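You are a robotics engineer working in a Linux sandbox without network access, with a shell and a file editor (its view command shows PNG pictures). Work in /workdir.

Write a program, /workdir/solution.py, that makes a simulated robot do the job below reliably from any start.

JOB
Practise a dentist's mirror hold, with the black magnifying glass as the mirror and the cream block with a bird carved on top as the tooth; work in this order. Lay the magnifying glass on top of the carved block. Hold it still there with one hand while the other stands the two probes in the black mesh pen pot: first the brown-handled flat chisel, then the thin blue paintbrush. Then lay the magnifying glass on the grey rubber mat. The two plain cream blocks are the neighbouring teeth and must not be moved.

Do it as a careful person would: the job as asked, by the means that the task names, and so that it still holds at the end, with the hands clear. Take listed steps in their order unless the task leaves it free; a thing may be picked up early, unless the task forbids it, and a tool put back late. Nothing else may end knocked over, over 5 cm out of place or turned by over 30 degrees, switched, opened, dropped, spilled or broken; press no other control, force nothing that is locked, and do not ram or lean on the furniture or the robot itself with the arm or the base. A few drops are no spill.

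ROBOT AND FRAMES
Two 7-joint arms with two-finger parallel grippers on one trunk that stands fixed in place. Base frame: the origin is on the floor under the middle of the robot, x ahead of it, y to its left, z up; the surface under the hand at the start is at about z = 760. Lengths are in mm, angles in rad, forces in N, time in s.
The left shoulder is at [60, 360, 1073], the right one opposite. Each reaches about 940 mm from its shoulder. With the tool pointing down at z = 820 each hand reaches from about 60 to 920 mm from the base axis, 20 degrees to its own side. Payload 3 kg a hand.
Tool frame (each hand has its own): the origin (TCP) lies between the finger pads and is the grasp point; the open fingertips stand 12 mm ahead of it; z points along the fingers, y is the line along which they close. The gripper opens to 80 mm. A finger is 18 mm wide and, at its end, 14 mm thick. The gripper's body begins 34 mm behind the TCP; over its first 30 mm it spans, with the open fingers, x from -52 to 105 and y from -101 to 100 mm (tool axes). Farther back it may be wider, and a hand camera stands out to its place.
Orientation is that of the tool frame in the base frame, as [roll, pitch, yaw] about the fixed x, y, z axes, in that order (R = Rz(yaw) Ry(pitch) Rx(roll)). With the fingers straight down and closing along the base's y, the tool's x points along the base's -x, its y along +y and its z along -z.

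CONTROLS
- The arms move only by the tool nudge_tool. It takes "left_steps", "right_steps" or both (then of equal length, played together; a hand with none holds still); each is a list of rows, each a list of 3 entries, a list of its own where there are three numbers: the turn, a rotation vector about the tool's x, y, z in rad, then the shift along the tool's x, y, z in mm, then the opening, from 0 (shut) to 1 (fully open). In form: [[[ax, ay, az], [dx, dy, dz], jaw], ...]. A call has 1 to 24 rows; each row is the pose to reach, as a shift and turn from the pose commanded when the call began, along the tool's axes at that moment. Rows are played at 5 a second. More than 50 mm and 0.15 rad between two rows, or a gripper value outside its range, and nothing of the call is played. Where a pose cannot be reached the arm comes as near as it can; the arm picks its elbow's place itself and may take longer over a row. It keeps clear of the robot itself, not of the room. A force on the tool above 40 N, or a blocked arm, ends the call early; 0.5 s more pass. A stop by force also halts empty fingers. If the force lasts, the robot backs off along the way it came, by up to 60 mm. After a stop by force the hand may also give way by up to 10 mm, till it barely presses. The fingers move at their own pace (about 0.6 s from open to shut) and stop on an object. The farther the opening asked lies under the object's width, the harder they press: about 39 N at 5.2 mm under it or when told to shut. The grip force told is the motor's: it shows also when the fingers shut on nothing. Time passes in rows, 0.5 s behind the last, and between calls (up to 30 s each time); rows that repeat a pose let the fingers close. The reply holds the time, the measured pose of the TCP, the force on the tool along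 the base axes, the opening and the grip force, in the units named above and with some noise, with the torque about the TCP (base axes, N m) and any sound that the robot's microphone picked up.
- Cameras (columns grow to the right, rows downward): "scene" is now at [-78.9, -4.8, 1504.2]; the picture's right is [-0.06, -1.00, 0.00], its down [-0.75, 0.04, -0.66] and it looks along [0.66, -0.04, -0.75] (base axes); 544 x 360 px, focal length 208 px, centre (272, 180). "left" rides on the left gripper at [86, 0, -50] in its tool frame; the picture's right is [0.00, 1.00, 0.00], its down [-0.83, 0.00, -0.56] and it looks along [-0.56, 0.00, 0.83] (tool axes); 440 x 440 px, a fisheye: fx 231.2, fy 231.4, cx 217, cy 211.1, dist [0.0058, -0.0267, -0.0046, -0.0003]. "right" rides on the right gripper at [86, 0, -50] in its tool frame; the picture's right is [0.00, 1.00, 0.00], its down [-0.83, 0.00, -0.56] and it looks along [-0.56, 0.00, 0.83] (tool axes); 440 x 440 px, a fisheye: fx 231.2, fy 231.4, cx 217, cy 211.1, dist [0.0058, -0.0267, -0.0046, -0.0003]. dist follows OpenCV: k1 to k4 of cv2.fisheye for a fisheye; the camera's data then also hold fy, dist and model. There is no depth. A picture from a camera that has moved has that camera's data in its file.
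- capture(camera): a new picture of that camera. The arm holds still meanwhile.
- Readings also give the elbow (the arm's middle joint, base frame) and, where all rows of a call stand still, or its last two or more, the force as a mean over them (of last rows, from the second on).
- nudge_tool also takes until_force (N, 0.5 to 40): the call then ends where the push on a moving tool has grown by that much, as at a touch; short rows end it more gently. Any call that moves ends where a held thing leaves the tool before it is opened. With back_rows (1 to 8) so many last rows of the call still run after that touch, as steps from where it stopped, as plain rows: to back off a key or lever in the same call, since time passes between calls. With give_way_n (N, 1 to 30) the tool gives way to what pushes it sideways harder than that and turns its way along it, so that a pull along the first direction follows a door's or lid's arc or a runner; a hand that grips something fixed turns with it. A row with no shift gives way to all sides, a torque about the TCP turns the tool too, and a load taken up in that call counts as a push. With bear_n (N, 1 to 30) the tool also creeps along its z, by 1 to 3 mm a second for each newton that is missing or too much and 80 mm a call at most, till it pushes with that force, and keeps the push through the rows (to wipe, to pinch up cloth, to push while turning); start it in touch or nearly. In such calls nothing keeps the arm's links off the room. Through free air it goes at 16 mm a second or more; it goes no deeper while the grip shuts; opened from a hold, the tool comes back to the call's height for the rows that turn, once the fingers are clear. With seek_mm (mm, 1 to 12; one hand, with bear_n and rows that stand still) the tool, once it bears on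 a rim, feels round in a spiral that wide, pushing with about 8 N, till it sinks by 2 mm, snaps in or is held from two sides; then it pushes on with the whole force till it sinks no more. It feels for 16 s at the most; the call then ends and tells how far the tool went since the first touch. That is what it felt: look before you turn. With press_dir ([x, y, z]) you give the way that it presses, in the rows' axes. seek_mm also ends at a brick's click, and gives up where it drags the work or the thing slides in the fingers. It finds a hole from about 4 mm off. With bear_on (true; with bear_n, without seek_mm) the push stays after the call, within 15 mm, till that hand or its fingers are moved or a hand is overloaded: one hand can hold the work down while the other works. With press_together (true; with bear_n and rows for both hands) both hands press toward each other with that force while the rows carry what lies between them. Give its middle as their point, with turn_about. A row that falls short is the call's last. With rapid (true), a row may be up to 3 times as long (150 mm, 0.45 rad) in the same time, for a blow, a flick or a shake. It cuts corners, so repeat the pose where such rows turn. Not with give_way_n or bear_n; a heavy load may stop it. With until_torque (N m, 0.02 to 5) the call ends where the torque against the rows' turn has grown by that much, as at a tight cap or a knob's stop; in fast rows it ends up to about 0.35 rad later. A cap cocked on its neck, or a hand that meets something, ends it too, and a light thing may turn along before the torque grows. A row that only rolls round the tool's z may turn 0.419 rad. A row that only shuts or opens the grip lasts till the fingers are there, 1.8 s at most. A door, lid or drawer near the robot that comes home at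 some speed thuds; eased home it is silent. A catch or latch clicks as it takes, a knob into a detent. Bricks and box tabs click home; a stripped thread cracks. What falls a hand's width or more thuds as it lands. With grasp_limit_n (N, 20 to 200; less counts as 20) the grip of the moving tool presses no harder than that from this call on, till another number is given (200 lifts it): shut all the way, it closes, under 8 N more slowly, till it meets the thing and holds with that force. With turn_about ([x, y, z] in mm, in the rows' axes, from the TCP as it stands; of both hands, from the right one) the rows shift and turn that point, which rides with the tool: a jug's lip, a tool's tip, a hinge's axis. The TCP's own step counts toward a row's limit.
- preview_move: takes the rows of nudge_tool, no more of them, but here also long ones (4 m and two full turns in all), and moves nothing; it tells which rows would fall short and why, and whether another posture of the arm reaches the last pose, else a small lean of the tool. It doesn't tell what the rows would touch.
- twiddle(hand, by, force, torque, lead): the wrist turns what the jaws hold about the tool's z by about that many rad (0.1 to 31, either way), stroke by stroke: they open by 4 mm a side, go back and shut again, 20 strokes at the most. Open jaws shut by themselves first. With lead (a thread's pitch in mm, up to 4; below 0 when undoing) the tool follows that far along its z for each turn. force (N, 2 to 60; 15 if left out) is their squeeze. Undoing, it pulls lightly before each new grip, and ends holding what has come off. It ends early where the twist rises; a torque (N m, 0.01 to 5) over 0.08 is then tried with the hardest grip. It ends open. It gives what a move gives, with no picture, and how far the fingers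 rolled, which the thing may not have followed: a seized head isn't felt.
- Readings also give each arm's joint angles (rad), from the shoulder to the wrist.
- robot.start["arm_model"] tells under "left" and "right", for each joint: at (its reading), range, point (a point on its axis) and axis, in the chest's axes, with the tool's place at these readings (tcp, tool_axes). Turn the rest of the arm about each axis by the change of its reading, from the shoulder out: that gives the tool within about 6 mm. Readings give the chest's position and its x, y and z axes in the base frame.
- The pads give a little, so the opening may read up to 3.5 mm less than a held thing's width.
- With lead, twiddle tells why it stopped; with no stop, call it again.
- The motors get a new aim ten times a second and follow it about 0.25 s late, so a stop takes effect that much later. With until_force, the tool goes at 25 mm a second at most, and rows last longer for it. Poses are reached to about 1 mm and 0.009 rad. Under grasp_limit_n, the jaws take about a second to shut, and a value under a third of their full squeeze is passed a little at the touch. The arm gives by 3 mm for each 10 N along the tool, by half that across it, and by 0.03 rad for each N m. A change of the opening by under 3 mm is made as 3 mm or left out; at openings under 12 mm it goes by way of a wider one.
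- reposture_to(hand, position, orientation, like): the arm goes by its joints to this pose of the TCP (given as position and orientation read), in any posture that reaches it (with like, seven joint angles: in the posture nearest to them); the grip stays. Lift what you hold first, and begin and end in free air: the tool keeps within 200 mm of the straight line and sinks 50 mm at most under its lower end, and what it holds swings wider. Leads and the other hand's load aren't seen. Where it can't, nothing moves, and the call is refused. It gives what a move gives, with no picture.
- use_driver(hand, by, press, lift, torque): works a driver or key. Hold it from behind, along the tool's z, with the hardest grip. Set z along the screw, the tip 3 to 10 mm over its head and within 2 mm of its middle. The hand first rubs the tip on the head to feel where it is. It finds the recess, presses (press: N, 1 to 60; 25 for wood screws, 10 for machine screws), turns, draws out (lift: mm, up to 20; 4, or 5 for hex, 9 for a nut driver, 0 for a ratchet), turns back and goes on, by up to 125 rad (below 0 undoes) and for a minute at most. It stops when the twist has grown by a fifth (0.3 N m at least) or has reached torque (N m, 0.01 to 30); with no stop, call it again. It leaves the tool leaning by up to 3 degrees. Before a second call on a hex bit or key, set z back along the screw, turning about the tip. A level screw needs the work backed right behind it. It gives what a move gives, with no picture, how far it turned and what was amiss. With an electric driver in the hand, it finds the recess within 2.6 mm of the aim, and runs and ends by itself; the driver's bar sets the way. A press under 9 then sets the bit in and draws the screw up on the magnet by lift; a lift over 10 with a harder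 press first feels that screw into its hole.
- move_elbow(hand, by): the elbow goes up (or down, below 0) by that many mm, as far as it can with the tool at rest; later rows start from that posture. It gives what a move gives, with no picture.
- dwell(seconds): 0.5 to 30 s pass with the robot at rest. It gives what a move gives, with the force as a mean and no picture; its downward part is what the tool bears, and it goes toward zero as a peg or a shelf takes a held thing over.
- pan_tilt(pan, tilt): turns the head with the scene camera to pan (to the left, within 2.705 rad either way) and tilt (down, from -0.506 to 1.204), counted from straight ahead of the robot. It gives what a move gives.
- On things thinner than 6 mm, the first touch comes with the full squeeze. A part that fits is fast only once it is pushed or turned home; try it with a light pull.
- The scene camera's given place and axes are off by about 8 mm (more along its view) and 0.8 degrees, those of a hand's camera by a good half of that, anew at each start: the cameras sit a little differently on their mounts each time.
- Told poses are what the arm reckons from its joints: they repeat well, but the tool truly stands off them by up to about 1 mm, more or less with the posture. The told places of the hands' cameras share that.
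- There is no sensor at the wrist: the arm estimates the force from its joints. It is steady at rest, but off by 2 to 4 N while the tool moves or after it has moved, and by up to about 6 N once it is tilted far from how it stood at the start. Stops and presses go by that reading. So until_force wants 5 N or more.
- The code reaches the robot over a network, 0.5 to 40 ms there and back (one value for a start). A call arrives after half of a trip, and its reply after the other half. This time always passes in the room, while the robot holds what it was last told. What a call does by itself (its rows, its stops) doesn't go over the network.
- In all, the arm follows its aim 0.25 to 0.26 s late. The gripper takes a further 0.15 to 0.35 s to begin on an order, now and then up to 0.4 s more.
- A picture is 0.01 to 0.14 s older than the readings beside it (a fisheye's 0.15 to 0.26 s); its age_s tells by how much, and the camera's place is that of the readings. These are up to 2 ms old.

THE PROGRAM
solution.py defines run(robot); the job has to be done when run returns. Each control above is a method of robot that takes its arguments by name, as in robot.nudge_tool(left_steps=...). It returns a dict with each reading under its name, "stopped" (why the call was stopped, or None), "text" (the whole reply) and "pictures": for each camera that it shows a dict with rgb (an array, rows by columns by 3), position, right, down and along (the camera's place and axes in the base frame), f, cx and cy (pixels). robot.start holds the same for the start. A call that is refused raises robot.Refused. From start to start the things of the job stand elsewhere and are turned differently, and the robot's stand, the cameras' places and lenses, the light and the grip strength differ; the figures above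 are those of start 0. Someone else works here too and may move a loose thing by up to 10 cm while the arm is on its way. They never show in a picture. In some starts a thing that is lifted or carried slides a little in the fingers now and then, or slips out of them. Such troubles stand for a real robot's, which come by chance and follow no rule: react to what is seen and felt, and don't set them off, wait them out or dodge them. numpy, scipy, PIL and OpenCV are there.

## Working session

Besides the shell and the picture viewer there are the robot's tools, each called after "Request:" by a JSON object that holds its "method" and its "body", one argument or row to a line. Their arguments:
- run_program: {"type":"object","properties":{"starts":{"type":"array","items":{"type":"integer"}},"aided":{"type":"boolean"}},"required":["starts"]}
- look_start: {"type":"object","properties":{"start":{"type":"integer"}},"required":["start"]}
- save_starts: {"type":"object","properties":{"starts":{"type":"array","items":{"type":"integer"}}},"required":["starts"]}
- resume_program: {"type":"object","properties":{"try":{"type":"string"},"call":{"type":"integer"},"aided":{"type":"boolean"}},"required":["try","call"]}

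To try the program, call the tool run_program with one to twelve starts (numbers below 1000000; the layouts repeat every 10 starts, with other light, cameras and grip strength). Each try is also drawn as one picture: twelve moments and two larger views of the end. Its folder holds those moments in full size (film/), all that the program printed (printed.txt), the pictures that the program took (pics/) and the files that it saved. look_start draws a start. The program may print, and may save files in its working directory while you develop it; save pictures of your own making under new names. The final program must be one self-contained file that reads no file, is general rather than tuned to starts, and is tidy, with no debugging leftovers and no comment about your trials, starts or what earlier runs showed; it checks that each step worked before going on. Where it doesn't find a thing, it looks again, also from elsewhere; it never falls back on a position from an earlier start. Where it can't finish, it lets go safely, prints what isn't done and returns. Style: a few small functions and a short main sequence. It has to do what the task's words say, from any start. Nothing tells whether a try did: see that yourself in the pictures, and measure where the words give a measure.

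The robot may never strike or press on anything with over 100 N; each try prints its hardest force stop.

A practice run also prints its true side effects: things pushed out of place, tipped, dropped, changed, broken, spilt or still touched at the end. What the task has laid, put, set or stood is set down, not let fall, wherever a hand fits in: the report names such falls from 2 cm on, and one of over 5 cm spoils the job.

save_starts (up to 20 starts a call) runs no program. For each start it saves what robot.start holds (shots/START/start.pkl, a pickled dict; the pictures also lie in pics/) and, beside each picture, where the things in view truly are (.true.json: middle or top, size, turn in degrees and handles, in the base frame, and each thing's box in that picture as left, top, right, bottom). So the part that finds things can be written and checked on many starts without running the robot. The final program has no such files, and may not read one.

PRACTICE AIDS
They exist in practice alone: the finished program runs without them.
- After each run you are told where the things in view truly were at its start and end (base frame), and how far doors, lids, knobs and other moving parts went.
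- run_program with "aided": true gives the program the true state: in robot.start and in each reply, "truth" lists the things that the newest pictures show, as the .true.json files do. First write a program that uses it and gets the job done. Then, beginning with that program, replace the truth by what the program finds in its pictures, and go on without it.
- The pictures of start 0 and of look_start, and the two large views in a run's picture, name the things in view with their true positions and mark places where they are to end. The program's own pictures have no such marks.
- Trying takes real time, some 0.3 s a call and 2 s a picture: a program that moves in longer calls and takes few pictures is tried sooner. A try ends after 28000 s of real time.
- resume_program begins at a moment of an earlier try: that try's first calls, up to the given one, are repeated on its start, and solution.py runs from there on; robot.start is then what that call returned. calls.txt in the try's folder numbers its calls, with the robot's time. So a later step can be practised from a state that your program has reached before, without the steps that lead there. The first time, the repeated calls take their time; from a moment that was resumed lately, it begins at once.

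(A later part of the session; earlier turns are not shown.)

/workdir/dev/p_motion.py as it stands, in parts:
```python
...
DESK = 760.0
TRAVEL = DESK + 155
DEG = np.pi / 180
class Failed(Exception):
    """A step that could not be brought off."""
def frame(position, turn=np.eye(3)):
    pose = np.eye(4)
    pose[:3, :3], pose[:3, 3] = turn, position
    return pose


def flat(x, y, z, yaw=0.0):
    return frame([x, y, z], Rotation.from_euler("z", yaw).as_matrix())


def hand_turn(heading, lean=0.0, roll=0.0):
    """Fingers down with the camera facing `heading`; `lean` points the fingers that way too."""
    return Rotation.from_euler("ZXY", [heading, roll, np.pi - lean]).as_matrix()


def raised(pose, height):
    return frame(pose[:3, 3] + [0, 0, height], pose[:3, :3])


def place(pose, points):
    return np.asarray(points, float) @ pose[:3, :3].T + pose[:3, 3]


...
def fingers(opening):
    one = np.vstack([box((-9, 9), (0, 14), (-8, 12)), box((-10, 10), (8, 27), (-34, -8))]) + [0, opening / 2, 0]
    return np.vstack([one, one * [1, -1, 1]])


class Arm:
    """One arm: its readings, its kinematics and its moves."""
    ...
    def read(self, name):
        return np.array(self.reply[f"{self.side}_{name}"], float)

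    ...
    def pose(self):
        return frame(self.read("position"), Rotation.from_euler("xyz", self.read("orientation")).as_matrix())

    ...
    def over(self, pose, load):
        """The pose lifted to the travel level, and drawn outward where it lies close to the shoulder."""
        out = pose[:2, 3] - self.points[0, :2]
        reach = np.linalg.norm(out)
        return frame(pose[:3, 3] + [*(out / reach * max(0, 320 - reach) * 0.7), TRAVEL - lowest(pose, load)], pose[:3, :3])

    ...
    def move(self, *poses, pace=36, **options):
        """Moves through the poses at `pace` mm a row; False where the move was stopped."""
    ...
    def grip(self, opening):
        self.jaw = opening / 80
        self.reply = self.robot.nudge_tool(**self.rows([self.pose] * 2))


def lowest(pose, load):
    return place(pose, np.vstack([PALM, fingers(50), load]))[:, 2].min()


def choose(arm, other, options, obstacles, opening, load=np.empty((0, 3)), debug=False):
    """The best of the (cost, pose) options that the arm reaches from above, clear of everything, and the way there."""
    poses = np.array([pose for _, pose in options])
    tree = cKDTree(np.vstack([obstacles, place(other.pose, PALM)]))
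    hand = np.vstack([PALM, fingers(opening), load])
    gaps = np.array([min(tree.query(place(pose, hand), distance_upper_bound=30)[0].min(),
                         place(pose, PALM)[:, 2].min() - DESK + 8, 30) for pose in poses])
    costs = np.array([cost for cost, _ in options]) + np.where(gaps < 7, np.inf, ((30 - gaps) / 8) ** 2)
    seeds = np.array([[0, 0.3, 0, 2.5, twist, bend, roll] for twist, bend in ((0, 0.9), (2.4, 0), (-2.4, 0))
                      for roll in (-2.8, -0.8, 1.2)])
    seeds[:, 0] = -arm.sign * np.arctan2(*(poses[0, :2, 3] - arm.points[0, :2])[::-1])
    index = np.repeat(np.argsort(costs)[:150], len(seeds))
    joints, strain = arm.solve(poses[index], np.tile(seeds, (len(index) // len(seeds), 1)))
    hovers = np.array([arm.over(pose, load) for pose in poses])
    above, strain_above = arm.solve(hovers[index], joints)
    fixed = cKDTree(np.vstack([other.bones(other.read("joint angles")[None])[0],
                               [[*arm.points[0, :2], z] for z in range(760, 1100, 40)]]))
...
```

```bash
cd /workdir; cut -c1-260 runs/005_start0/printed.txt | head -30; cat runs/005_start0/calls.txt | head -50 | tr '\n' ';'
```

```text
  choose: total 3.15 gap 30 strain 0.41 1.61 room 203 q [ 0.2   0.22 -0.    2.8   1.06  0.2  -2.53] dq 0.75
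 pick glass (-58, 1, 10, 0)
   transit took 4.2 q [ 0.45 -0.47 -0.51  2.93 -0.08  0.65 -1.63] miss [-0.7  0.8  0.1]
   !! touch ["stopped in row 10 (right hand): the force on the tool changed by as much 
   touch at [ 0.4 -0.  -0.5] [0.1 2.  0.8]
   backed [ 0.2 -0.1  0.4] [-0.5  1.6  0.3]
   gripped glass t=15.3 w=24.4 in tool [-56.3   0.4  15.7] centre [379.0, -279.0, 769.0] yaw 96.0 tilt 0 z [760.0, 778.0] F [-0.3  1.7  0.3] q [ 0.81  0.28 -0.58  2.77  1.25  0.34 -2.65]
   expect [-56.3   0.4  15.7] 38.7
   !! lift ['stopped in row 1 (right hand): the held thing left the tool; the commanded pose is now the measured one']
   lifted glass t=18.0 w=0.0 in tool [-25.1   1.8 166.5] centre [377.0, -284.0, 769.0] yaw 94.0 tilt 0 z [760.0, 778.0] F [0.6 0.7 0.5] q [ 0.46 -0.47 -0.53  2.92 -0.1   0.66 -1.61]
  choose: total 3.18 gap 30 strain 0.46 1.82 room 199 q [ 0.19  0.22 -0.    2.81  1.1   0.2  -2.54] dq 0.79
 pick glass (-58, 1, 10, 0)
   transit took 0.7 q [ 0.44 -0.49 -0.52  2.94 -0.11  0.65 -1.59] miss [-0.2  0.7 -1. ]
   MOVED late glass [-55.  60.   0.]
  choose: total 5.36 gap 30 strain 0.59 0.40 room 228 q [ 0.35  0.18  0.03  2.83 -0.87  0.57 -0.21] dq 0.50
 pick glass (-58, 1, -28, -12)
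   transit took 2.0 q [ 0.46 -0.32  0.02  2.8  -0.46  1.   -0.64] miss [ 0.5  0.1 -0.3]
   !! touch ['stops so far: 1, the hardest at 40 N', 'stopped in row 10 (right hand): t
   touch at [ 0.1  0.2 -0.4] [ 2.1 -0.1  0.4]
   backed [0.1 0.1 0.3] [ 1.6 -0.2  0.2]
   !! grip ['stops so far: 1, the hardest at 40 N']
   gripped glass t=34.2 w=24.1 in tool [-53.1  -0.3 -20.2] centre [334.0, -226.0, 769.0] yaw 82.0 tilt 0 z [760.0, 778.0] F [ 1.5 -0.2  0.1] q [ 0.39  0.18 -0.    2.83 -0.85  0.57 -0.23]
   expect [-54.5  -0.2 -21. ] 39.3
   !! lift ['stops so far: 1, the hardest at 40 N']
   !! lift2 ['stops so far: 1, the hardest at 40 N']
   lifted glass t=36.3 w=24.1 in tool [-52.8  -0.1 -20.6] centre [362.0, -218.0, 924.0] yaw 82.0 tilt 0 z [914.0, 933.0] F [ 1.9 -0.2 -1.8] q [ 0.43 -0.33  0.05  2.81 -0.45  1.01 -0.64]
  choose: total 0.20 gap 30 strain 0.00 0.00 room 300 q [ 0.61  0.24  0.    2.43 -0.53  0.85 -0.53] dq 0.22
   !! transit ['stops so far: 1, the hardest at 40 N', 'stopped in row 4 (right hand): the held thing left the tool; the commanded pose is now the measured one']
   transit took 1.5 q [ 0.5   0.02  0.14  2.42 -0.45  1.05 -0.64] miss [0.3 0.5 0.1]
   over tooth glass t=37.8 w=0.0 in tool [-29.1  64.4 160.2] centre [369.0, -206.0, 776.0] yaw 134.0 tilt 177 z [763.0, 789.0] F [ 1.7 -1.   0. ] q [ 0.5   0.02  0.14  2.42 -0.45  1.05 -0.64]
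1 1.5 s nudge_tool;2 2.5 s nudge_tool;3 2.5 s capture;4 2.5 s capture;5 3.6 s nudge_tool;6 4.7 s pan_tilt;7 4.7 s capture;8 5.4 s preview_move;9 8.9 s nudge_tool;10 8.9 s capture;11 10.3 s nudge_tool;12 10.4 s capture;13 13.1 s nudge_tool;14 13.8 s nudge_tool;15 15.3 s nudge_tool;16 15.4 s capture;17 16.5 s nudge_tool;18 18.0 s nudge_tool;19 18.0 s capture;20 18.7 s preview_move;21 20.4 s nudge_tool;22 21.1 s nudge_tool;23 21.1 s capture;24 22.6 s nudge_tool;25 22.6 s capture;26 24.3 s nudge_tool;27 24.9 s preview_move;28 26.2 s nudge_tool;29 28.2 s nudge_tool;30 28.2 s capture;31 29.5 s nudge_tool;32 29.5 s capture;33 32.2 s nudge_tool;34 32.9 s nudge_tool;35 34.2 s nudge_tool;36 34.2 s capture;37 35.0 s nudge_tool;38 36.3 s nudge_tool;39 36.3 s capture;40 36.4 s preview_move;41 37.8 s nudge_tool;42 37.8 s capture;43 39.1 s nudge_tool;44 41.0 s nudge_tool;45 41.0 s capture;46 41.8 s nudge_tool;47 43.3 s nudge_tool;48 44.8 s dwell;49 44.8 s capture;50 46.3 s nudge_tool;
```

View /workdir/runs/005_start0/film.png

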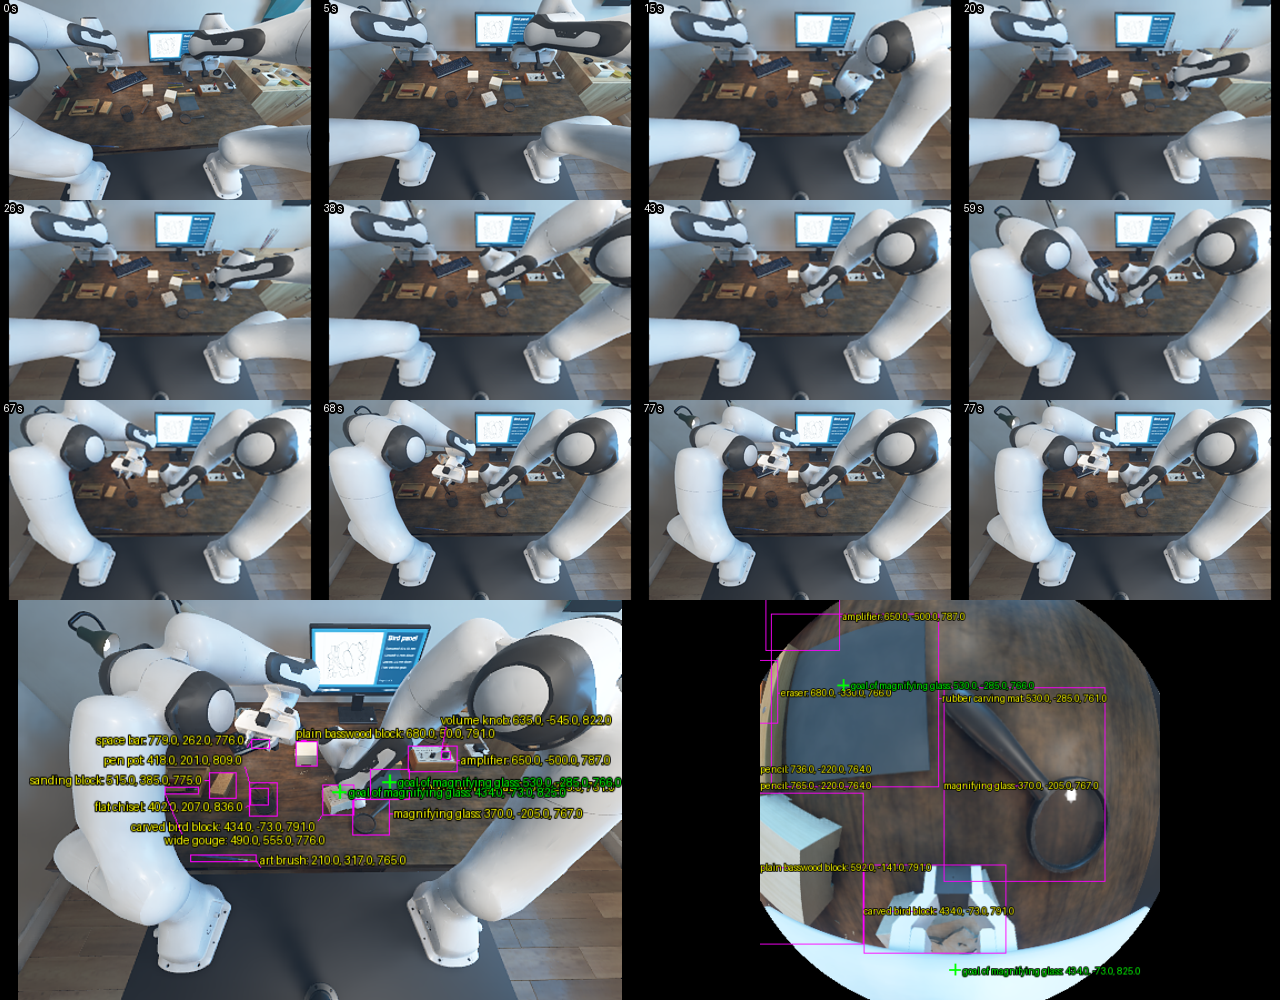

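```bash
cd /workdir; cat > dev/p_aided.py <<'E'

import pickle
KEY={'magnifying glass':'glass','carved bird block':'tooth','flat chisel':'chisel','pen pot':'pot','art brush':'brush','rubber carving mat':'mat','plain basswood block':'block'}
SHAPES={k:v-[0,0,v[:,2].max()/2] for k,v in SHAPES.items()}
SHAPES['tooth']=SHAPES['block']
LOG=[]
GRASPS = {"glass": ((-58, -48, -68), 1, 54, (10, 0, 20, -10, -20, -28)),
          "chisel": ((-54, -48), 1, 50, (25, 33, 15, 5)),
          "brush": ((48, 33, 18), -1, 40, (20, 30, 10, 0, -10))}
class Lost(Failed): pass
def yaw_of(T): return np.arctan2(T[1,0],T[0,0])

class Job:
    def __init__(s, robot):
        s.robot=robot; s.L=Arm(robot,'left'); s.R=Arm(robot,'right'); s.things={}; s.extra={}; s.held={}
        s.note(robot.start,'')
    def note(s, r, tag):
        bl=sorted([t for t in r['truth'] if KEY.get(t['name'])=='block'],key=lambda t:t['centre'][1])
        for t in r['truth']:
            k=KEY.get(t['name'])
            if k:
                if k=='block':
                    if len(bl)<2: continue
                    k='block%d'%bl.index(t)
                tilt=t['tilt']; H=t['foot_top_z'][1]-t['foot_top_z'][0]
                T=flat(*t['centre'],t['yaw']*DEG)
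                if k=='chisel' and H>100: T=T@frame([0,0,0],Rotation.from_euler('Y',tilt*DEG).as_matrix())
                if k in s.things and k not in s.held and np.linalg.norm(T[:3,3]-s.things[k][:3,3])>4: print('   ** moved',k,tag,s.extra[k]['centre'],s.extra[k]['yaw'],'->',t['centre'],t['yaw'],t['tilt'],t['foot_top_z'],'L',s.L.pose[:3,3].round(),'R',s.R.pose[:3,3].round())
                s.things[k]=T; s.extra[k]=t
    def snap(s, cam, tag):
        r=s.robot.capture(camera=cam); s.note(r,tag)
        LOG.append(dict(tag=tag,cam=cam,pic=r['pictures'][cam],truth=r['truth'],left=s.L.pose,right=s.R.pose,lw=s.L.width,rw=s.R.width,held=dict(s.held),time=max(s.L.reply['time'],s.R.reply['time'])))
        return r
    def obstacles(s,*skip):
        return np.vstack([place(T,SHAPES[n.rstrip('01')]) for n,T in s.things.items() if n not in skip])
    def inhand(s,arm,name,tag):
        r=s.snap(arm.side,tag+' '+name); t=s.extra[name]
        c=place(np.linalg.inv(arm.pose),t['centre']); d=c-s.held[name][:3,3] if name in s.held else c*0
        print(f"   {tag} {name} t={arm.reply['time']} w={arm.width} dev {d.round(1)} {'SLID' if np.abs(d).max()>3 else ''} c {t['centre']} yaw {t['yaw']} tilt {t['tilt']}")
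        if name in s.held and np.abs(d).max()>3 and arm.width>3:
            h=s.held[name].copy(); ax=c*[1,0,1]-[0,0,3]; ax/=np.linalg.norm(ax); ax*=np.sign(ax@h[:3,0])
            h[:3,3]=c; h[:3,0]=ax; h[:3,2]=np.cross(ax,h[:3,1]); s.held[name]=h
    def go(s,arm,tag,*poses,**kw):
        ok=arm.move(*poses,**kw)
        extra=[l for l in arm.reply['text'].split('\n') if not l.startswith(('time','left_','right_','chest','head','left joints','right joints','stops so far'))]
        if extra and not (tag=='touch' and 'as much as was asked' in extra[0]): print('   !!',tag,arm.reply['time'],str(extra)[:170])
        if arm.jaw==0 and arm.width<2:
            print('   LOST at',arm.pose[:3,3].round()); raise Lost()
        return ok
    def options(s,name,keep=False):
        along,toward,opening,leans=GRASPS[name]
        T=s.things[name]; opts=[];desc=[]
        floor=T[2,3]-SHAPES[name][:,2].max()
        for a,side,lean,skew in product(along,(1,-1),leans,(0,) if keep else (0,-12,12,-24,24)):
            turn=hand_turn(yaw_of(T)+skew*DEG+(0 if side*toward>0 else np.pi),side*lean*DEG)
            p=place(T,[a,0,0]); p[2]=max(floor,DESK)+1-(fingers(opening)@turn.T)[:,2].min()
            opts.append((abs(a-along[0])/15+abs(lean-leans[0])/12+(skew/16)**2+(side<0)*(3 if name=='glass' else SIDE),frame(p,turn))); desc.append((a,side,lean,skew))
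        return opts,desc
    def take(s,arm,other,name,keep=False):
        along,toward,opening,leans=GRASPS[name]
        for attempt in range(5):
            T=s.things[name]; opts,desc=s.options(name,keep)
            k,q=choose(arm,other,opts,s.obstacles(name),opening,debug=True); G=opts[k][1]; print(' take',name,desc[k])
            arm.jaw=1.0
            s.go(arm,'transit',*q)
            s.snap(arm.side,'hover '+name)
            if np.abs(s.things[name]-T)[:3,3].max()>3: continue
            s.go(arm,'low',raised(G,45))
            s.snap(arm.side,'low '+name)
            if np.abs(s.things[name]-T)[:3,3].max()>3: s.go(arm,'up',q[-1]); continue
            arm.jaw=opening/80
            s.go(arm,'lower',raised(G,25),raised(G,4),pace=12)
            s.go(arm,'touch',raised(G,-0.3),pace=1.2,until_force=6)
            s.snap(arm.side,'down '+name)
            arm.grip(0)
            a,side,lean,skew=desc[k]
            if arm.width>3:
                s.held[name]=np.linalg.inv(arm.pose)@T@flat(a,0,0,skew*DEG)@flat(-a,0,0)
                s.inhand(arm,name,'gripped'); return
            arm.grip(opening); s.go(arm,'up',raised(G,40),q[-1])
        raise Failed('take')
    def lift(s,arm,name):
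        s.go(arm,'lift',raised(arm.pose,35),arm.over(arm.pose,place(s.held[name],SHAPES[name])))
        s.inhand(arm,name,'lifted')
    def lay(s,arm,other,name,target,spots):
        for attempt in range(4):
            T=s.things.get(target); held=s.held[name]
            opts=[(c,P@np.linalg.inv(held)) for c,P in spots(T)]
            k,q=choose(arm,other,opts,s.obstacles(name,target),50,load=place(held,SHAPES[name]),debug=True); G=opts[k][1]
            s.go(arm,'transit',*q); s.inhand(arm,name,f'over {target}')
            if target and np.abs(s.things[target]-T)[:3,3].max()>3 or s.held[name] is not held: continue
            s.go(arm,'low',raised(G,25)); s.inhand(arm,name,f'low over {target}')
            if target and np.abs(s.things[target]-T)[:3,3].max()>3 or s.held[name] is not held: s.go(arm,'up',q[-1]); continue
            break
        s.go(arm,'touch',raised(G,-5),pace=2,until_force=5); print('   touch at',(arm.pose[:3,3]-G[:3,3]).round(1))
        s.inhand(arm,name,f'touched {target}')
        arm.grip(54); del s.held[name]
        s.go(arm,'up',raised(arm.pose,35),q[-1]); arm.grip(80); s.inhand(arm,name,f'laid {target}')
    def stand(s,name):
        arm,other=s.L,s.R
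        along,toward,opening,leans=GRASPS[name]
        half=SHAPES[name][:,0].max()
        for attempt in range(4):
            T=s.things['pot']; opts=[];desc=[]; held=s.held[name]
            spots=[(0,0)] if name=='chisel' else [(22*np.cos(b),22*np.sin(b)) for b in np.arange(8)*np.pi/4]
            for h,lam,spot in product(range(0,360,20),(8,0),spots):
                P=frame(T[:3,3]+[*spot,0],Rotation.from_euler('ZY',[h*DEG,toward*(90-lam)*DEG]).as_matrix())@frame([toward*(46-half),0,0])
                opts.append(((lam==0)*.5,P@np.linalg.inv(held))); desc.append((h,lam,spot,-toward*P[:3,0]))
            k,q=choose(arm,other,opts,s.obstacles(name),opening,load=place(held,SHAPES[name]*[1,.2,.2]),debug=True); G=opts[k][1]; print(' stand',name,desc[k][:2],np.round(desc[k][2])); axis=desc[k][3]
            up=lambda d: frame(G[:3,3]+d*axis,G[:3,:3])
            s.go(arm,'transit',*q); s.inhand(arm,name,'over pot'); s.snap('scene','over pot '+name)
            if np.abs(s.things['pot']-T)[:3,3].max()>3 or s.held[name] is not held: continue
            s.go(arm,'rim',up(110)); s.inhand(arm,name,'at rim')
            if np.abs(s.things['pot']-T)[:3,3].max()>3 or s.held[name] is not held: s.go(arm,'up',q[-1]); continue
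            break
        s.go(arm,'touch',up(10),pace=5,until_force=5)
        s.go(arm,'touch',up(-8),pace=1.5,until_force=5); print('   touch at',(arm.pose[:3,3]-G[:3,3]).round(1))
        s.inhand(arm,name,'floor')
        arm.grip(opening); del s.held[name]
        s.go(arm,'back',arm.pose@frame([0,0,-60])); s.go(arm,'up',raised(arm.pose,120)); s.inhand(arm,name,'left')
        p=s.things['pot'][:3,3]; h=np.arctan2(*(p-arm.points[0])[1::-1])
        k,q=choose(arm,other,[(abs(d),frame(p+[*(40*np.array([np.cos(h+d),np.sin(h+d)])),230],hand_turn(h+d,-.3))) for d in (0,.7,-.7,1.5,-1.5)],s.obstacles(),80)
        arm.jaw=1; s.go(arm,'check',*q[:-1],raised(q[-1],110)); s.inhand(arm,name,'check'); s.snap('scene','stood '+name)
    def bring(s,arm,other,name,put):
        for attempt in range(5):
            try:
                if name not in s.held: s.take(arm,other,name)
                s.lift(arm,name); put(); return
            except Lost:
                s.held.pop(name); arm.grip(80); arm.move(raised(arm.pose,max(0,1030-arm.pose[2,3]))); s.snap(arm.side,'lost '+name); s.snap('scene','lost '+name); print('   lies',s.extra[name])
        raise Failed('bring')
    def park(s,arm):
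        k,q=choose(arm,s.R if arm is s.L else s.L,[(0,frame([470,arm.sign*400,1080],hand_turn(0)))],s.obstacles(),80)
        arm.move(*q[:-1],frame([470,arm.sign*400,1080],hand_turn(0)),pace=45)
    def reach(s,arm,other,name):
        r=min(np.linalg.norm(place(s.things[name],[a,0,0])[:2]-arm.points[0,:2]) for a in GRASPS[name][0][:1])
        if r<240:
            print('FETCH',name,r); s.park(arm); T=s.things[name]
            spots=lambda _:[(np.hypot(x-T[0,3],y-T[1,3])/100+abs(h)/3,flat(x,y,T[2,3],yaw_of(T)+h)) for x in (330,380) for y in (arm.sign*50,arm.sign*120,-arm.sign*20) for h in (0,.5,-.5,1,-1)]
            s.bring(other,arm,name,lambda:s.lay(other,arm,name,None,spots)); s.park(other)

def run(robot):
    global SIDE
    j=Job(robot); SIDE=2*(int(robot.start['left_position'][0]*10)%3-1)
    try:
        for arm in (j.L,j.R):
            arm.move(frame([400,arm.sign*250,1120],hand_turn(0)),pace=45)
        j.snap('left','survey'); j.snap('right','survey')
        j.L.move(frame([400,330,1150],hand_turn(0,-.55)),pace=45);j.R.move(frame([400,-330,1150],hand_turn(0,-.55)),pace=45)
        j.snap('left','survey2'); j.snap('right','survey2')
        j.L.move(frame([470,400,1080],hand_turn(0)),pace=45);j.R.move(frame([470,-400,1080],hand_turn(0)),pace=45)
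        j.R.reply=robot.pan_tilt(pan=0.0,tilt=0.95); j.snap('scene','survey')
        for a in (j.L,j.R): a.grip(0); j.snap(a.side,'shut'); a.grip(80); j.snap(a.side,'open')
        j.reach(j.L,j.R,'brush')
        j.bring(j.R,j.L,'glass',lambda:j.lay(j.R,j.L,'glass','tooth',lambda T:[(abs(h-90)/30,flat(*T[:2,3],830,h*DEG)@flat(-25,0,0)) for h in range(30,151,15)]))
        j.take(j.R,j.L,'glass',keep=True)
        for name in ('chisel','brush'):
            j.bring(j.L,j.R,name,lambda:j.stand(name)); j.inhand(j.R,'glass','holding')
        j.bring(j.R,j.L,'glass',lambda:j.lay(j.R,j.L,'glass','mat',lambda T:[(0,flat(*T[:2,3],772,yaw_of(T)+np.pi/4+k*np.pi/2)@flat(-4,0,0)) for k in range(4)]))
        j.snap('scene','end')
    except (Failed,robot.Refused) as e:
        print('FAILED',repr(e))
    finally:
        pickle.dump(LOG,open('log.pkl','wb'))
        print('.'*1500)
E
python3 - <<'E'
s=open('/workdir/dev/p_motion.py').read()
s=s.replace("for twist, bend in ((0, 0.9), (2.4, 0), (-2.4, 0))","for twist, bend in ((0, 0.9),)")
s=s.replace("TRAVEL - lowest(pose, load)], pose","max(0, TRAVEL - lowest(pose, load))], pose")
open('/workdir/dev/p_motion.py','w').write(s)
E
cat dev/p_motion.py dev/p_aided.py > solution.py
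```

```text
(no output)
```

Request:
{"method": "run_program", "body": {
  "starts": [0,1,2,3],
  "aided": true
}}

```text
start 0: the program ran to its end; ended at 206 s after 201 calls; force stops 0; side effects: none; picture: runs/006_start0/film.png
truly, at the start (base frame, mm): magnifying glass middle [379.0, -279.0, 769.0], turned 96.0 degrees; carved bird block middle [433.0, -74.0, 791.0], turned -70.0 degrees; flat chisel middle [509.0, 71.0, 771.0], turned -25.0 degrees; pen pot middle [419.0, 201.0, 809.0], turned -170.0 degrees; art brush middle [210.0, 317.0, 765.0], turned -97.0 degrees; rubber carving mat middle [530.0, -285.0, 761.0], turned -87.0 degrees; plain basswood block middle [680.0, 50.0, 791.0], turned -90.0 degrees; plain basswood block middle [592.0, -141.0, 791.0], turned -21.0 degrees; sanding block middle [515.0, 385.0, 775.0], turned -10.0 degrees; control key middle [715.0, 362.0, 776.0], slid to -0.0 (shut 0.0, open 3.0); function key middle [727.0, 342.0, 776.0], slid to -0.0 (shut 0.0, open 3.0); alt key middle [740.0, 322.0, 776.0], slid to -0.0 (shut 0.0, open 3.0); shift key middle [736.0, 364.0, 778.0], slid to -0.0 (shut 0.0, open 3.0); letter z key middle [752.0, 338.0, 778.0], slid to -0.0 (shut 0.0, open 3.0); letter x key middle [763.0, 322.0, 778.0], slid to -0.0 (shut 0.0, open 3.0); caps lock key middle [749.0, 378.0, 779.0], slid to -0.0 (shut 0.0, open 3.0)
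truly, at the end (base frame, mm): magnifying glass middle [532.0, -289.0, 772.0], turned 138.0 degrees; carved bird block middle [433.0, -74.0, 791.0], turned -70.0 degrees; flat chisel middle [418.0, 206.0, 828.0], turned -42.0 degrees; pen pot middle [419.0, 201.0, 809.0], turned -170.0 degrees; art brush middle [389.0, 212.0, 858.0], turned 139.0 degrees; rubber carving mat middle [530.0, -285.0, 761.0], turned -87.0 degrees; plain basswood block middle [680.0, 50.0, 791.0], turned -90.0 degrees; plain basswood block middle [592.0, -141.0, 791.0], turned -21.0 degrees; amplifier power switch middle [628.0, -440.0, 823.0], turned to -22.0 degrees (shut -22.0, open 22.0); eraser middle [680.0, -330.0, 766.0], turned -70.0 degrees; source knob middle [631.0, -490.0, 822.0], turned to 0.0 degrees (shut 0.0, open 70.0); amplifier middle [649.0, -501.0, 787.0], turned -90.0 degrees; pencil middle [736.0, -220.0, 764.0], turned -87.0 degrees; volume knob middle [635.0, -546.0, 822.0], turned to 0.0 degrees (shut 0.0, open 270.0); speaker plug middle [677.0, -553.0, 826.0], turned -90.0 degrees; pencil middle [765.0, -220.0, 764.0], turned -92.0 degrees
truly, parts that move: control key slides from 0 (shut) to 3 (open) mm: -0 at the start, -0 to -0 on the way, -0 at the end; function key slides from 0 (shut) to 3 (open) mm: -0 at the start, -0 to -0 on the way, -0 at the end; alt key slides from 0 (shut) to 3 (open) mm: -0 at the start, -0 to -0 on the way, -0 at the end; shift key slides from 0 (shut) to 3 (open) mm: -0 at the start, -0 to -0 on the way, -0 at the end; letter z key slides from 0 (shut) to 3 (open) mm: -0 at the start, -0 to -0 on the way, -0 at the end; letter x key slides from 0 (shut) to 3 (open) mm: -0 at the start, -0 to -0 on the way, -0 at the end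; caps lock key slides from 0 (shut) to 3 (open) mm: -0 at the start, -0 to -0 on the way, -0 at the end; source knob turns from 0 (shut) to 70 (open) degrees: 0 at the start, 0 to 0 on the way, 0 at the end
91.0, 876.0] 134.0 -> [389.0, 212.0, 858.0] 139.0 66 [762.0, 954.0] L [ 439.  155. 1075.] R [ 431. -166.  834.]
   left brush t=184.7 w=39.6 dev [ 0. -0.  0.]  c [389.0, 212.0, 858.0] yaw 139.0 tilt 66
   check brush t=192.2 w=79.5 dev [-0. -0.  0.]  c [389.0, 212.0, 858.0] yaw 139.0 tilt 66
   holding glass t=96.7 w=24.4 dev [0. 0. 0.]  c [432.0, -98.0, 829.0] yaw 90.0 tilt 1
   lifted glass t=193.4 w=24.4 dev [-0.3  0.5 -0.4]  c [432.0, -97.0, 924.0] yaw 90.0 tilt 1
  choose: total 1.12 gap 30 strain 0.00 0.00 room 318 q [ 0.    0.52  0.03  2.19  0.19  0.57 -2.55] dq 0.33
   over mat glass t=196.6 w=24.4 dev [ 0.8  1.  -0.2]  c [533.0, -289.0, 924.0] yaw 138.0 tilt 1
   low over mat glass t=198.1 w=24.4 dev [0.7 1.2 0.7]  c [533.0, -289.0, 796.0] yaw 138.0 tilt 1
   touch at [-0.2 -0.4  1.9]
   touched mat glass t=201.4 w=24.4 dev [ 0.8  0.4 -0.2]  c [533.0, -289.0, 774.0] yaw 138.0 tilt 1
   laid mat glass t=205.6 w=79.9 dev [-0.  0.  0.]  c [532.0, -289.0, 772.0] yaw 138.0 tilt 0
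............................................................................................................................................................................................................................................................................................................................................................................................................................................................................................................................................................................................................................................................................................................................................................................................................................................................................................................................................................................................................................................................................................................................................................................................................................................................................................................................................................................................................................................................................................................................................................

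start 1: the program ran to its end; ended at 137 s after 138 calls; force stops 0; side effects: none; picture: runs/006_start1/film.png
truly, at the start (base frame, mm): magnifying glass middle [353.0, -448.0, 769.0], turned -32.0 degrees; carved bird block middle [516.0, -146.0, 791.0], turned -6.0 degrees; flat chisel middle [559.0, 71.0, 771.0], turned -25.0 degrees; pen pot middle [393.0, 207.0, 809.0], turned 57.0 degrees; art brush middle [292.0, -51.0, 765.0], turned 60.0 degrees; rubber carving mat middle [565.0, -314.0, 761.0], turned 81.0 degrees; plain basswood block middle [730.0, 50.0, 791.0], turned -90.0 degrees; plain basswood block middle [698.0, -139.0, 791.0], turned -16.0 degrees; amplifier power switch middle [679.0, -439.0, 823.0], turned to -22.0 degrees (shut -22.0, open 22.0); source knob middle [682.0, -489.0, 822.0], turned to 0.0 degrees (shut 0.0, open 70.0); volume knob middle [685.0, -545.0, 822.0], turned to 0.0 degrees (shut 0.0, open 270.0); eraser middle [730.0, -330.0, 766.0], turned -70.0 degrees; amplifier middle [700.0, -500.0, 787.0], turned -90.0 degrees; speaker plug middle [727.0, -552.0, 826.0], turned -90.0 degrees
truly, at the end (base frame, mm): magnifying glass middle [567.0, -316.0, 772.0], turned 126.0 degrees; carved bird block middle [516.0, -146.0, 791.0], turned -6.0 degrees; flat chisel middle [391.0, 212.0, 828.0], turned -22.0 degrees; pen pot middle [393.0, 207.0, 809.0], turned 57.0 degrees; art brush middle [362.0, 208.0, 858.0], turned 160.0 degrees; rubber carving mat middle [565.0, -314.0, 761.0], turned 81.0 degrees; plain basswood block middle [730.0, 50.0, 791.0], turned -90.0 degrees; plain basswood block middle [698.0, -139.0, 791.0], turned -16.0 degrees; amplifier power switch middle [679.0, -439.0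, 823.0], turned to -22.0 degrees (shut -22.0, open 22.0); source knob middle [682.0, -489.0, 822.0], turned to 0.0 degrees (shut 0.0, open 70.0); eraser middle [730.0, -330.0, 766.0], turned -70.0 degrees; amplifier middle [700.0, -500.0, 787.0], turned -90.0 degrees; volume knob middle [685.0, -545.0, 822.0], turned to 0.0 degrees (shut 0.0, open 270.0); pencil middle [786.0, -220.0, 764.0], turned -87.0 degrees; pencil middle [815.0, -220.0, 764.0], turned -92.0 degrees; computer mouse middle [900.0, -365.0, 779.0], turned -78.0 degrees
truly, parts that move: amplifier power switch turns from -22 (shut) to 22 (open) degrees: -22 at the start, -22 to -22 on the way, -22 at the end; source knob turns from 0 (shut) to 70 (open) degrees: 0 at the start, 0 to 0 on the way, 0 at the end; volume knob turns from 0 (shut) to 270 (open) degrees: 0 at the start, 0 to 0 on the way, 0 at the end; control key slides from 0 (shut) to 3 (open) mm: -0 at the start, -0 to -0 on the way, -0 at the end; function key slides from 0 (shut) to 3 (open) mm: -0 at the start, -0 to -0 on the way, -0 at the end; shift key slides from 0 (shut) to 3 (open) mm: -0 at the start, -0 to -0 on the way, -0 at the end; top desk drawer unit drawer slides from 0 (shut) to 455 (open) mm: 0 at the start, 0 to 0 on the way, 0 at the end
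362.0, 208.0, 858.0] yaw 160.0 tilt 54
   check brush t=125.6 w=79.6 dev [-0. -0.  0.]  c [362.0, 208.0, 858.0] yaw 160.0 tilt 54
   holding glass t=49.6 w=24.3 dev [ 0.  1. -0.]  c [515.0, -165.0, 829.0] yaw 90.0 tilt 2
   lifted glass t=127.0 w=24.3 dev [-0.9 -0.3 -0.9]  c [516.0, -164.0, 928.0] yaw 90.0 tilt 2
  choose: total 0.43 gap 30 strain 0.00 0.00 room 320 q [-0.06  0.58 -0.    2.08  0.28  0.64 -2.49] dq 0.31
   over mat glass t=128.9 w=24.3 dev [-1.  -0.2 -1. ]  c [567.0, -316.0, 926.0] yaw 126.0 tilt 3
   low over mat glass t=130.3 w=24.3 dev [-1.2 -0.3 -1.2]  c [567.0, -316.0, 799.0] yaw 126.0 tilt 4
   touch at [ 0.3  0.1 10.5]
   touched mat glass t=132.8 w=24.3 dev [-0.8  0.4 -1.4]  c [567.0, -317.0, 784.0] yaw 126.0 tilt 4
   ** moved glass laid mat glass [567.0, -317.0, 784.0] 126.0 -> [567.0, -316.0, 772.0] 126.0 0 [763.0, 781.0] L [ 430.  190. 1149.] R [ 612. -376.  928.]
   laid mat glass t=136.9 w=80.0 dev [-0.  0.  0.]  c [567.0, -316.0, 772.0] yaw 126.0 tilt 0
.........................................................................................................................................................................................................................................................................................................................................................................................................................................................................................................................................................................................................................................................................................................................................................................................................................................................................................................................................................................................................................................................................................................................................................................................................................................................................................................................................................................................................................................................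...................................................................................................

start 2: the program ran to its end; ended at 67 s after 80 calls; force stops 0; side effects: magnifier is still touched; picture: runs/006_start2/film.png
truly, at the start (base frame, mm): magnifying glass middle [324.0, -206.0, 769.0], turned 104.0 degrees; carved bird block middle [568.0, -98.0, 791.0], turned 87.0 degrees; flat chisel middle [609.0, 121.0, 771.0], turned -25.0 degrees; pen pot middle [321.0, 378.0, 809.0], turned -92.0 degrees; art brush middle [449.0, 8.0, 765.0], turned 108.0 degrees; rubber carving mat middle [538.0, -284.0, 761.0], turned -82.0 degrees; plain basswood block middle [780.0, 100.0, 791.0], turned -90.0 degrees; plain basswood block middle [696.0, -92.0, 791.0], turned 23.0 degrees; amplifier power switch middle [729.0, -389.0, 823.0], turned to -22.0 degrees (shut -22.0, open 22.0); source knob middle [732.0, -439.0, 822.0], turned to 0.0 degrees (shut 0.0, open 70.0); sanding block middle [615.0, 435.0, 775.0], turned -10.0 degrees; volume knob middle [735.0, -495.0, 822.0], turned to 0.0 degrees (shut 0.0, open 270.0); amplifier middle [750.0, -450.0, 787.0], turned -90.0 degrees
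truly, at the end (base frame, mm): magnifying glass middle [568.0, -124.0, 829.0], turned 90.0 degrees; carved bird block middle [568.0, -98.0, 791.0], turned 87.0 degrees; flat chisel middle [303.0, 384.0, 836.0], turned -15.0 degrees; pen pot middle [320.0, 379.0, 809.0], turned -93.0 degrees; art brush middle [449.0, 8.0, 765.0], turned 108.0 degrees; rubber carving mat middle [538.0, -284.0, 761.0], turned -82.0 degrees; plain basswood block middle [780.0, 100.0, 791.0], turned -90.0 degrees; plain basswood block middle [696.0, -92.0, 791.0], turned 23.0 degrees; pencil middle [836.0, -170.0, 764.0], turned -87.0 degrees; source knob middle [732.0, -439.0, 822.0], turned to 0.0 degrees (shut 0.0, open 70.0); pencil middle [865.0, -170.0, 764.0], turned -92.0 degrees; amplifier middle [750.0, -450.0, 787.0], turned -90.0 degrees; pencil middle [894.0, -171.0, 764.0], turned -97.0 degrees; sanding block middle [615.0, 435.0, 775.0], turned -10.0 degrees; top desk drawer unit drawer middle [543.0, -440.0, 503.0], slid to 0.0 (shut 0.0, open 455.0); wide gouge middle [590.0, 605.0, 776.0], turned -88.0 degrees
truly, parts that move: amplifier power switch turns from -22 (shut) to 22 (open) degrees: -22 at the start, -22 to -22 on the way, -22 at the end; source knob turns from 0 (shut) to 70 (open) degrees: 0 at the start, 0 to 0 on the way, 0 at the end; volume knob turns from 0 (shut) to 270 (open) degrees: 0 at the start, 0 to 0 on the way, 0 at the end; top desk drawer unit drawer slides from 0 (shut) to 455 (open) mm: 0 at the start, 0 to 0 on the way, 0 at the end
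0.04  0.38  0.01  2.29 -0.04  1.78 -0.01] dq 0.39
 stand chisel (0, 0) [0 0]
   over pot chisel t=61.6 w=20.6 dev [2.  0.6 7.1] SLID c [353.0, 381.0, 991.0] yaw 176.0 tilt 97
  choose: total 1.68 gap 22 strain 0.00 0.00 room 304 q [-0.04  0.26  0.    2.39 -0.04  1.64 -0.02] dq 0.41
 stand chisel (0, 0) [0 0]
   over pot chisel t=62.6 w=20.6 dev [ 0.2 -0.6  0.3]  c [359.0, 381.0, 990.0] yaw -10.0 tilt 88
   at rim chisel t=63.6 w=20.6 dev [-0.  -0.5  0. ]  c [321.0, 378.0, 948.0] yaw 6.0 tilt 88
   !! touch 65.0 ['stopped in row 6 (left hand): the held thing left the tool; the commanded pose is now the measured one']
   LOST at [324. 377. 979.]
   ** moved chisel lost chisel [321.0, 378.0, 948.0] 6.0 -> [303.0, 384.0, 836.0] -15.0 73 [761.0, 912.0] L [ 324.  377. 1031.] R [ 568. -183.  834.]
   lies {'name': 'flat chisel', 'centre': [303.0, 384.0, 836.0], 'size': [150.0, 21.0, 21.0], 'yaw': -15.0, 'tilt': 73, 'foot_top_z': [761.0, 912.0]}
FAILED Failed('no clear pose is within reach')
.........................................................................................................................................................................................................................................................................................................................................................................................................................................................................................................................................................................................................................................................................................................................................................................................................................................................................................................................................................................................................................................................................................................................................................................................................................................................................................................................................................................................................................................................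...................................................................................................

start 3: the program ran to its end; ended at 150 s after 143 calls; force stops 0; side effects: none; picture: runs/006_start3/film.png
truly, at the start (base frame, mm): magnifying glass middle [364.0, -72.0, 769.0], turned -22.0 degrees; carved bird block middle [570.0, -87.0, 791.0], turned -180.0 degrees; flat chisel middle [609.0, 21.0, 771.0], turned -25.0 degrees; pen pot middle [441.0, 298.0, 809.0], turned 25.0 degrees; art brush middle [391.0, 100.0, 765.0], turned -31.0 degrees; rubber carving mat middle [630.0, -335.0, 761.0], turned -87.0 degrees; plain basswood block middle [694.0, 155.0, 791.0], turned 1.0 degrees; plain basswood block middle [740.0, -202.0, 791.0], turned 175.0 degrees; sanding block middle [615.0, 335.0, 775.0], turned -10.0 degrees; control key middle [815.0, 312.0, 776.0], slid to -0.0 (shut 0.0, open 3.0); function key middle [827.0, 292.0, 776.0], slid to -0.0 (shut 0.0, open 3.0); alt key middle [840.0, 272.0, 776.0], slid to -0.0 (shut 0.0, open 3.0); shift key middle [836.0, 314.0, 778.0], slid to -0.0 (shut 0.0, open 3.0); letter z key middle [852.0, 288.0, 778.0], slid to -0.0 (shut 0.0, open 3.0); caps lock key middle [849.0, 328.0, 779.0], slid to -0.0 (shut 0.0, open 3.0); letter x key middle [863.0, 272.0, 778.0], slid to -0.0 (shut 0.0, open 3.0)
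truly, at the end (base frame, mm): magnifying glass middle [632.0, -338.0, 772.0], turned 138.0 degrees; carved bird block middle [570.0, -87.0, 791.0], turned -180.0 degrees; flat chisel middle [438.0, 300.0, 828.0], turned -26.0 degrees; pen pot middle [441.0, 298.0, 809.0], turned 25.0 degrees; art brush middle [423.0, 268.0, 875.0], turned -102.0 degrees; rubber carving mat middle [630.0, -335.0, 761.0], turned -87.0 degrees; plain basswood block middle [694.0, 155.0, 791.0], turned 1.0 degrees; plain basswood block middle [740.0, -202.0, 791.0], turned 175.0 degrees; amplifier power switch middle [726.0, -494.0, 823.0], turned to -22.0 degrees (shut -22.0, open 22.0); eraser middle [780.0, -380.0, 766.0], turned -70.0 degrees; source knob middle [730.0, -544.0, 822.0], turned to 0.0 degrees (shut 0.0, open 70.0); amplifier middle [748.0, -554.0, 787.0], turned -89.0 degrees; pencil middle [836.0, -271.0, 764.0], turned -87.0 degrees; volume knob middle [734.0, -599.0, 822.0], turned to 0.0 degrees (shut 0.0, open 270.0); pencil middle [865.0, -270.0, 764.0], turned -92.0 degrees; speaker plug middle [777.0, -606.0, 826.0], turned -89.0 degrees
truly, parts that move: control key slides from 0 (shut) to 3 (open) mm: -0 at the start, -0 to -0 on the way, -0 at the end; function key slides from 0 (shut) to 3 (open) mm: -0 at the start, -0 to -0 on the way, -0 at the end; alt key slides from 0 (shut) to 3 (open) mm: -0 at the start, -0 to -0 on the way, -0 at the end; shift key slides from 0 (shut) to 3 (open) mm: -0 at the start, -0 to -0 on the way, -0 at the end; letter z key slides from 0 (shut) to 3 (open) mm: -0 at the start, -0 to -0 on the way, -0 at the end; caps lock key slides from 0 (shut) to 3 (open) mm: -0 at the start, -0 to -0 on the way, -0 at the end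; letter x key slides from 0 (shut) to 3 (open) mm: -0 at the start, -0 to -0 on the way, -0 at the end; amplifier power switch turns from -22 (shut) to 22 (open) degrees: -22 at the start, -22 to -22 on the way, -22 at the end
876.0] -118.0 -> [423.0, 268.0, 875.0] -102.0 79 [764.0, 987.0] L [ 450.  323. 1076.] R [ 546. -176.  834.]
   left brush t=127.8 w=39.8 dev [0. 0. 0.]  c [423.0, 268.0, 875.0] yaw -102.0 tilt 79
   check brush t=133.0 w=79.8 dev [-0. -0.  0.]  c [423.0, 268.0, 875.0] yaw -102.0 tilt 79
   holding glass t=55.1 w=24.4 dev [0. 0. 0.]  c [564.0, -111.0, 829.0] yaw 75.0 tilt 1
   lifted glass t=134.3 w=24.4 dev [-0.3  0.1 -0.4]  c [564.0, -111.0, 924.0] yaw 75.0 tilt 1
  choose: total 0.74 gap 30 strain 0.00 0.00 room 321 q [-0.05  0.72 -0.01  1.78  0.16  0.77 -2.58] dq 0.27
   over mat glass t=136.9 w=24.4 dev [ 0.  -0.   0.2]  c [633.0, -337.0, 924.0] yaw 137.0 tilt 1
   low over mat glass t=138.3 w=24.4 dev [-0.7  0.5 -0.3]  c [633.0, -338.0, 798.0] yaw 138.0 tilt 1
   touch at [-0.5 -0.4  0.9]
   touched mat glass t=141.7 w=24.4 dev [-0.2 -0.1  1. ]  c [632.0, -338.0, 772.0] yaw 138.0 tilt 1
   laid mat glass t=150.3 w=79.9 dev [-0.  0.  0.]  c [632.0, -338.0, 772.0] yaw 138.0 tilt 0
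............................................................................................................................................................................................................................................................................................................................................................................................................................................................................................................................................................................................................................................................................................................................................................................................................................................................................................................................................................................................................................................................................................................................................................................................................................................................................................................................................................................................................................................................................................................................................................
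```

```bash
cd /workdir; for i in 0 1 2 3; do echo "== $i"; grep -E "SLID|moved|LOST|!!|FETCH|^ take|^ stand|lies|preview|touch at" runs/006_start$i/printed.txt | cut -c1-175; done
```

```text
== 0
FETCH brush 170.14221543045156
   preview: right hand would fall short: row 14, 15 (row 14: the arm would meet the robot's body; short by 7.0 mm and 0.0 rad; no clear posture reaches the last pose from here
   preview: right hand would fall short: row 14, 15 (row 14: the arm would meet the robot's body; short by 26.0 mm and 0.0 rad; no clear posture reaches the last pose from her
   preview: right hand would fall short: row 14, 15 (row 14: the arm would meet the robot's body; short by 17.0 mm and 0.0 rad; no clear posture reaches the last pose from her
 take brush (48, -1, 20, 12)
   touch at [-0.6  0.3  0.2]
 take glass (-58, 1, 10, 0)
   low over tooth glass t=72.6 w=24.4 dev [ 0.5 -0.   3.3] SLID c [433.0, -98.0, 851.0] yaw 90.0 tilt 3
   over tooth glass t=76.6 w=24.4 dev [ 0.7 -1.   3.5] SLID c [434.0, -98.0, 923.0] yaw 89.0 tilt 1
   touch at [ 0.2  0.3 -3.4]
   touched tooth glass t=84.7 w=24.4 dev [-0.9  0.1 -3.6] SLID c [433.0, -99.0, 830.0] yaw 90.0 tilt 6
 take glass (-68, 1, 10, 0)
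 take chisel (-48, -1, 5, -24)
   !! lift 111.5 ['stopped in row 4 (left hand): the held thing left the tool; the commanded pose is now the measured one']
   LOST at [464.  92. 885.]
   ** moved chisel lost chisel [496.0, 55.0, 772.0] -50.0 -> [487.0, 66.0, 771.0] -38.0 0 [760.0, 781.0] L [ 464.   92. 1030.] R [ 431. -166.  834.]
   lies {'name': 'flat chisel', 'centre': [487.0, 66.0, 771.0], 'size': [150.0, 21.0, 21.0], 'yaw': -38.0, 'tilt': 0, 'foot_top_z': [760.0, 781.0]}
 take chisel (-48, -1, 5, 0)
 stand chisel (320, 8) [0 0]
   touch at [0.2 0.3 0.7]
   ** moved chisel left chisel [416.0, 204.0, 839.0] -40.0 -> [417.0, 205.0, 828.0] -40.0 57 [759.0, 897.0] L [ 457.  170. 1020.] R [ 431. -166.  834.]
 take brush (48, -1, 20, 12)
   !! lift 155.8 ['stopped in row 5 (left hand): the held thing left the tool; the commanded pose is now the measured one']
   LOST at [325.  76. 919.]
   ** moved brush lost brush [323.0, 123.0, 766.0] -87.0 -> [325.0, 115.0, 765.0] -87.0 36 [758.0, 772.0] L [ 325.   75. 1030.] R [ 431. -166.  834.]
   lies {'name': 'art brush', 'centre': [325.0, 115.0, 765.0], 'size': [225.0, 9.0, 10.0], 'yaw': -87.0, 'tilt': 36, 'foot_top_z': [758.0, 772.0]}
 take brush (48, -1, 20, 0)
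 stand brush (140, 8) [-16. -16.]
   touch at [-0.4  0.3  3.4]
   ** moved brush left brush [395.0, 191.0, 876.0] 134.0 -> [389.0, 212.0, 858.0] 139.0 66 [762.0, 954.0] L [ 439.  155. 1075.] R [ 431. -166.  834.]
   touch at [-0.2 -0.4  1.9]
== 1
 take glass (-58, 1, -28, 0)
   lifted glass t=28.8 w=24.3 dev [-5.7  0.4 13.9] SLID c [398.0, -458.0, 909.0] yaw -32.0 tilt 13
   over tooth glass t=33.5 w=24.3 dev [-1.3 -0.6  5.3] SLID c [517.0, -170.0, 920.0] yaw 90.0 tilt 0
   touch at [ 0.4 -0.1 -3.7]
 take glass (-68, 1, 10, 0)
 take chisel (-54, -1, 25, 0)
 stand chisel (340, 8) [0 0]
   over pot chisel t=67.5 w=20.5 dev [-1.5  0.7  4.4] SLID c [385.0, 209.0, 989.0] yaw -18.0 tilt 86
 stand chisel (340, 8) [0 0]
   touch at [-0.4 -0.5 -0.6]
   ** moved chisel left chisel [389.0, 208.0, 838.0] -19.0 -> [390.0, 211.0, 828.0] -23.0 57 [759.0, 897.0] L [ 428.  194. 1051.] R [ 516. -239.  834.]
   holding glass t=49.6 w=24.3 dev [-5.9  0.   1.1] SLID c [516.0, -165.0, 829.0] yaw 90.0 tilt 1
 take brush (48, -1, 20, 0)
 stand brush (160, 8) [-16. -16.]
   touch at [ 0.3 -0.5  4.7]
   ** moved brush left brush [369.0, 195.0, 876.0] 161.0 -> [362.0, 208.0, 858.0] 160.0 54 [764.0, 952.0] L [ 423.  176. 1076.] R [ 516. -239.  834.]
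   touch at [ 0.3  0.1 10.5]
   ** moved glass laid mat glass [567.0, -317.0, 784.0] 126.0 -> [567.0, -316.0, 772.0] 126.0 0 [763.0, 781.0] L [ 430.  190. 1149.] R [ 612. -376.  928.]
== 2
 take glass (-58, 1, 20, 12)
   touch at [ 0.1 -0.2 -4.4]
   touched tooth glass t=36.4 w=24.6 dev [ 0.7 -0.1 -3.4] SLID c [568.0, -125.0, 829.0] yaw 90.0 tilt 3
 take glass (-58, 1, 10, 0)
 take chisel (-54, 1, 15, 0)
 stand chisel (0, 0) [0 0]
   over pot chisel t=61.6 w=20.6 dev [2.  0.6 7.1] SLID c [353.0, 381.0, 991.0] yaw 176.0 tilt 97
 stand chisel (0, 0) [0 0]
   !! touch 65.0 ['stopped in row 6 (left hand): the held thing left the tool; the commanded pose is now the measured one']
   LOST at [324. 377. 979.]
   ** moved chisel lost chisel [321.0, 378.0, 948.0] 6.0 -> [303.0, 384.0, 836.0] -15.0 73 [761.0, 912.0] L [ 324.  377. 1031.] R [ 568. -183.  834.]
   lies {'name': 'flat chisel', 'centre': [303.0, 384.0, 836.0], 'size': [150.0, 21.0, 21.0], 'yaw': -15.0, 'tilt': 73, 'foot_top_z': [761.0, 912.0]}
== 3
 take glass (-58, 1, 10, 0)
   lifted glass t=29.6 w=24.6 dev [ 8.9  0.7 24. ] SLID c [359.0, -69.0, 899.0] yaw -22.0 tilt 24
   over tooth glass t=34.5 w=24.6 dev [ 7.  -1.4  8.8] SLID c [573.0, -112.0, 930.0] yaw 89.0 tilt 6
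   low over tooth glass t=36.7 w=24.6 dev [6.8 0.  6.8] SLID c [569.0, -112.0, 846.0] yaw 90.0 tilt 3
   over tooth glass t=39.0 w=24.6 dev [3.1 0.8 2. ] SLID c [563.0, -111.0, 970.0] yaw 75.0 tilt 2
   touch at [0.  0.1 9.3]
   touched tooth glass t=43.8 w=24.6 dev [ 7.5 -0.3  4.4] SLID c [564.0, -111.0, 831.0] yaw 75.0 tilt 1
 take glass (-68, 1, 10, 0)
 take chisel (-54, -1, 25, -12)
 stand chisel (340, 8) [0 0]
   touch at [0.1 0.1 1.2]
   ** moved chisel left chisel [435.0, 299.0, 839.0] -27.0 -> [438.0, 300.0, 828.0] -26.0 57 [759.0, 897.0] L [ 482.  282. 1047.] R [ 546. -176.  834.]
 take brush (48, -1, 20, 0)
 stand brush (240, 8) [-16. -16.]
   touch at [-0.3 -1.   4.3]
   ** moved brush left brush [420.0, 273.0, 876.0] -118.0 -> [423.0, 268.0, 875.0] -102.0 79 [764.0, 987.0] L [ 450.  323. 1076.] R [ 546. -176.  834.]
   touch at [-0.5 -0.4  0.9]
```

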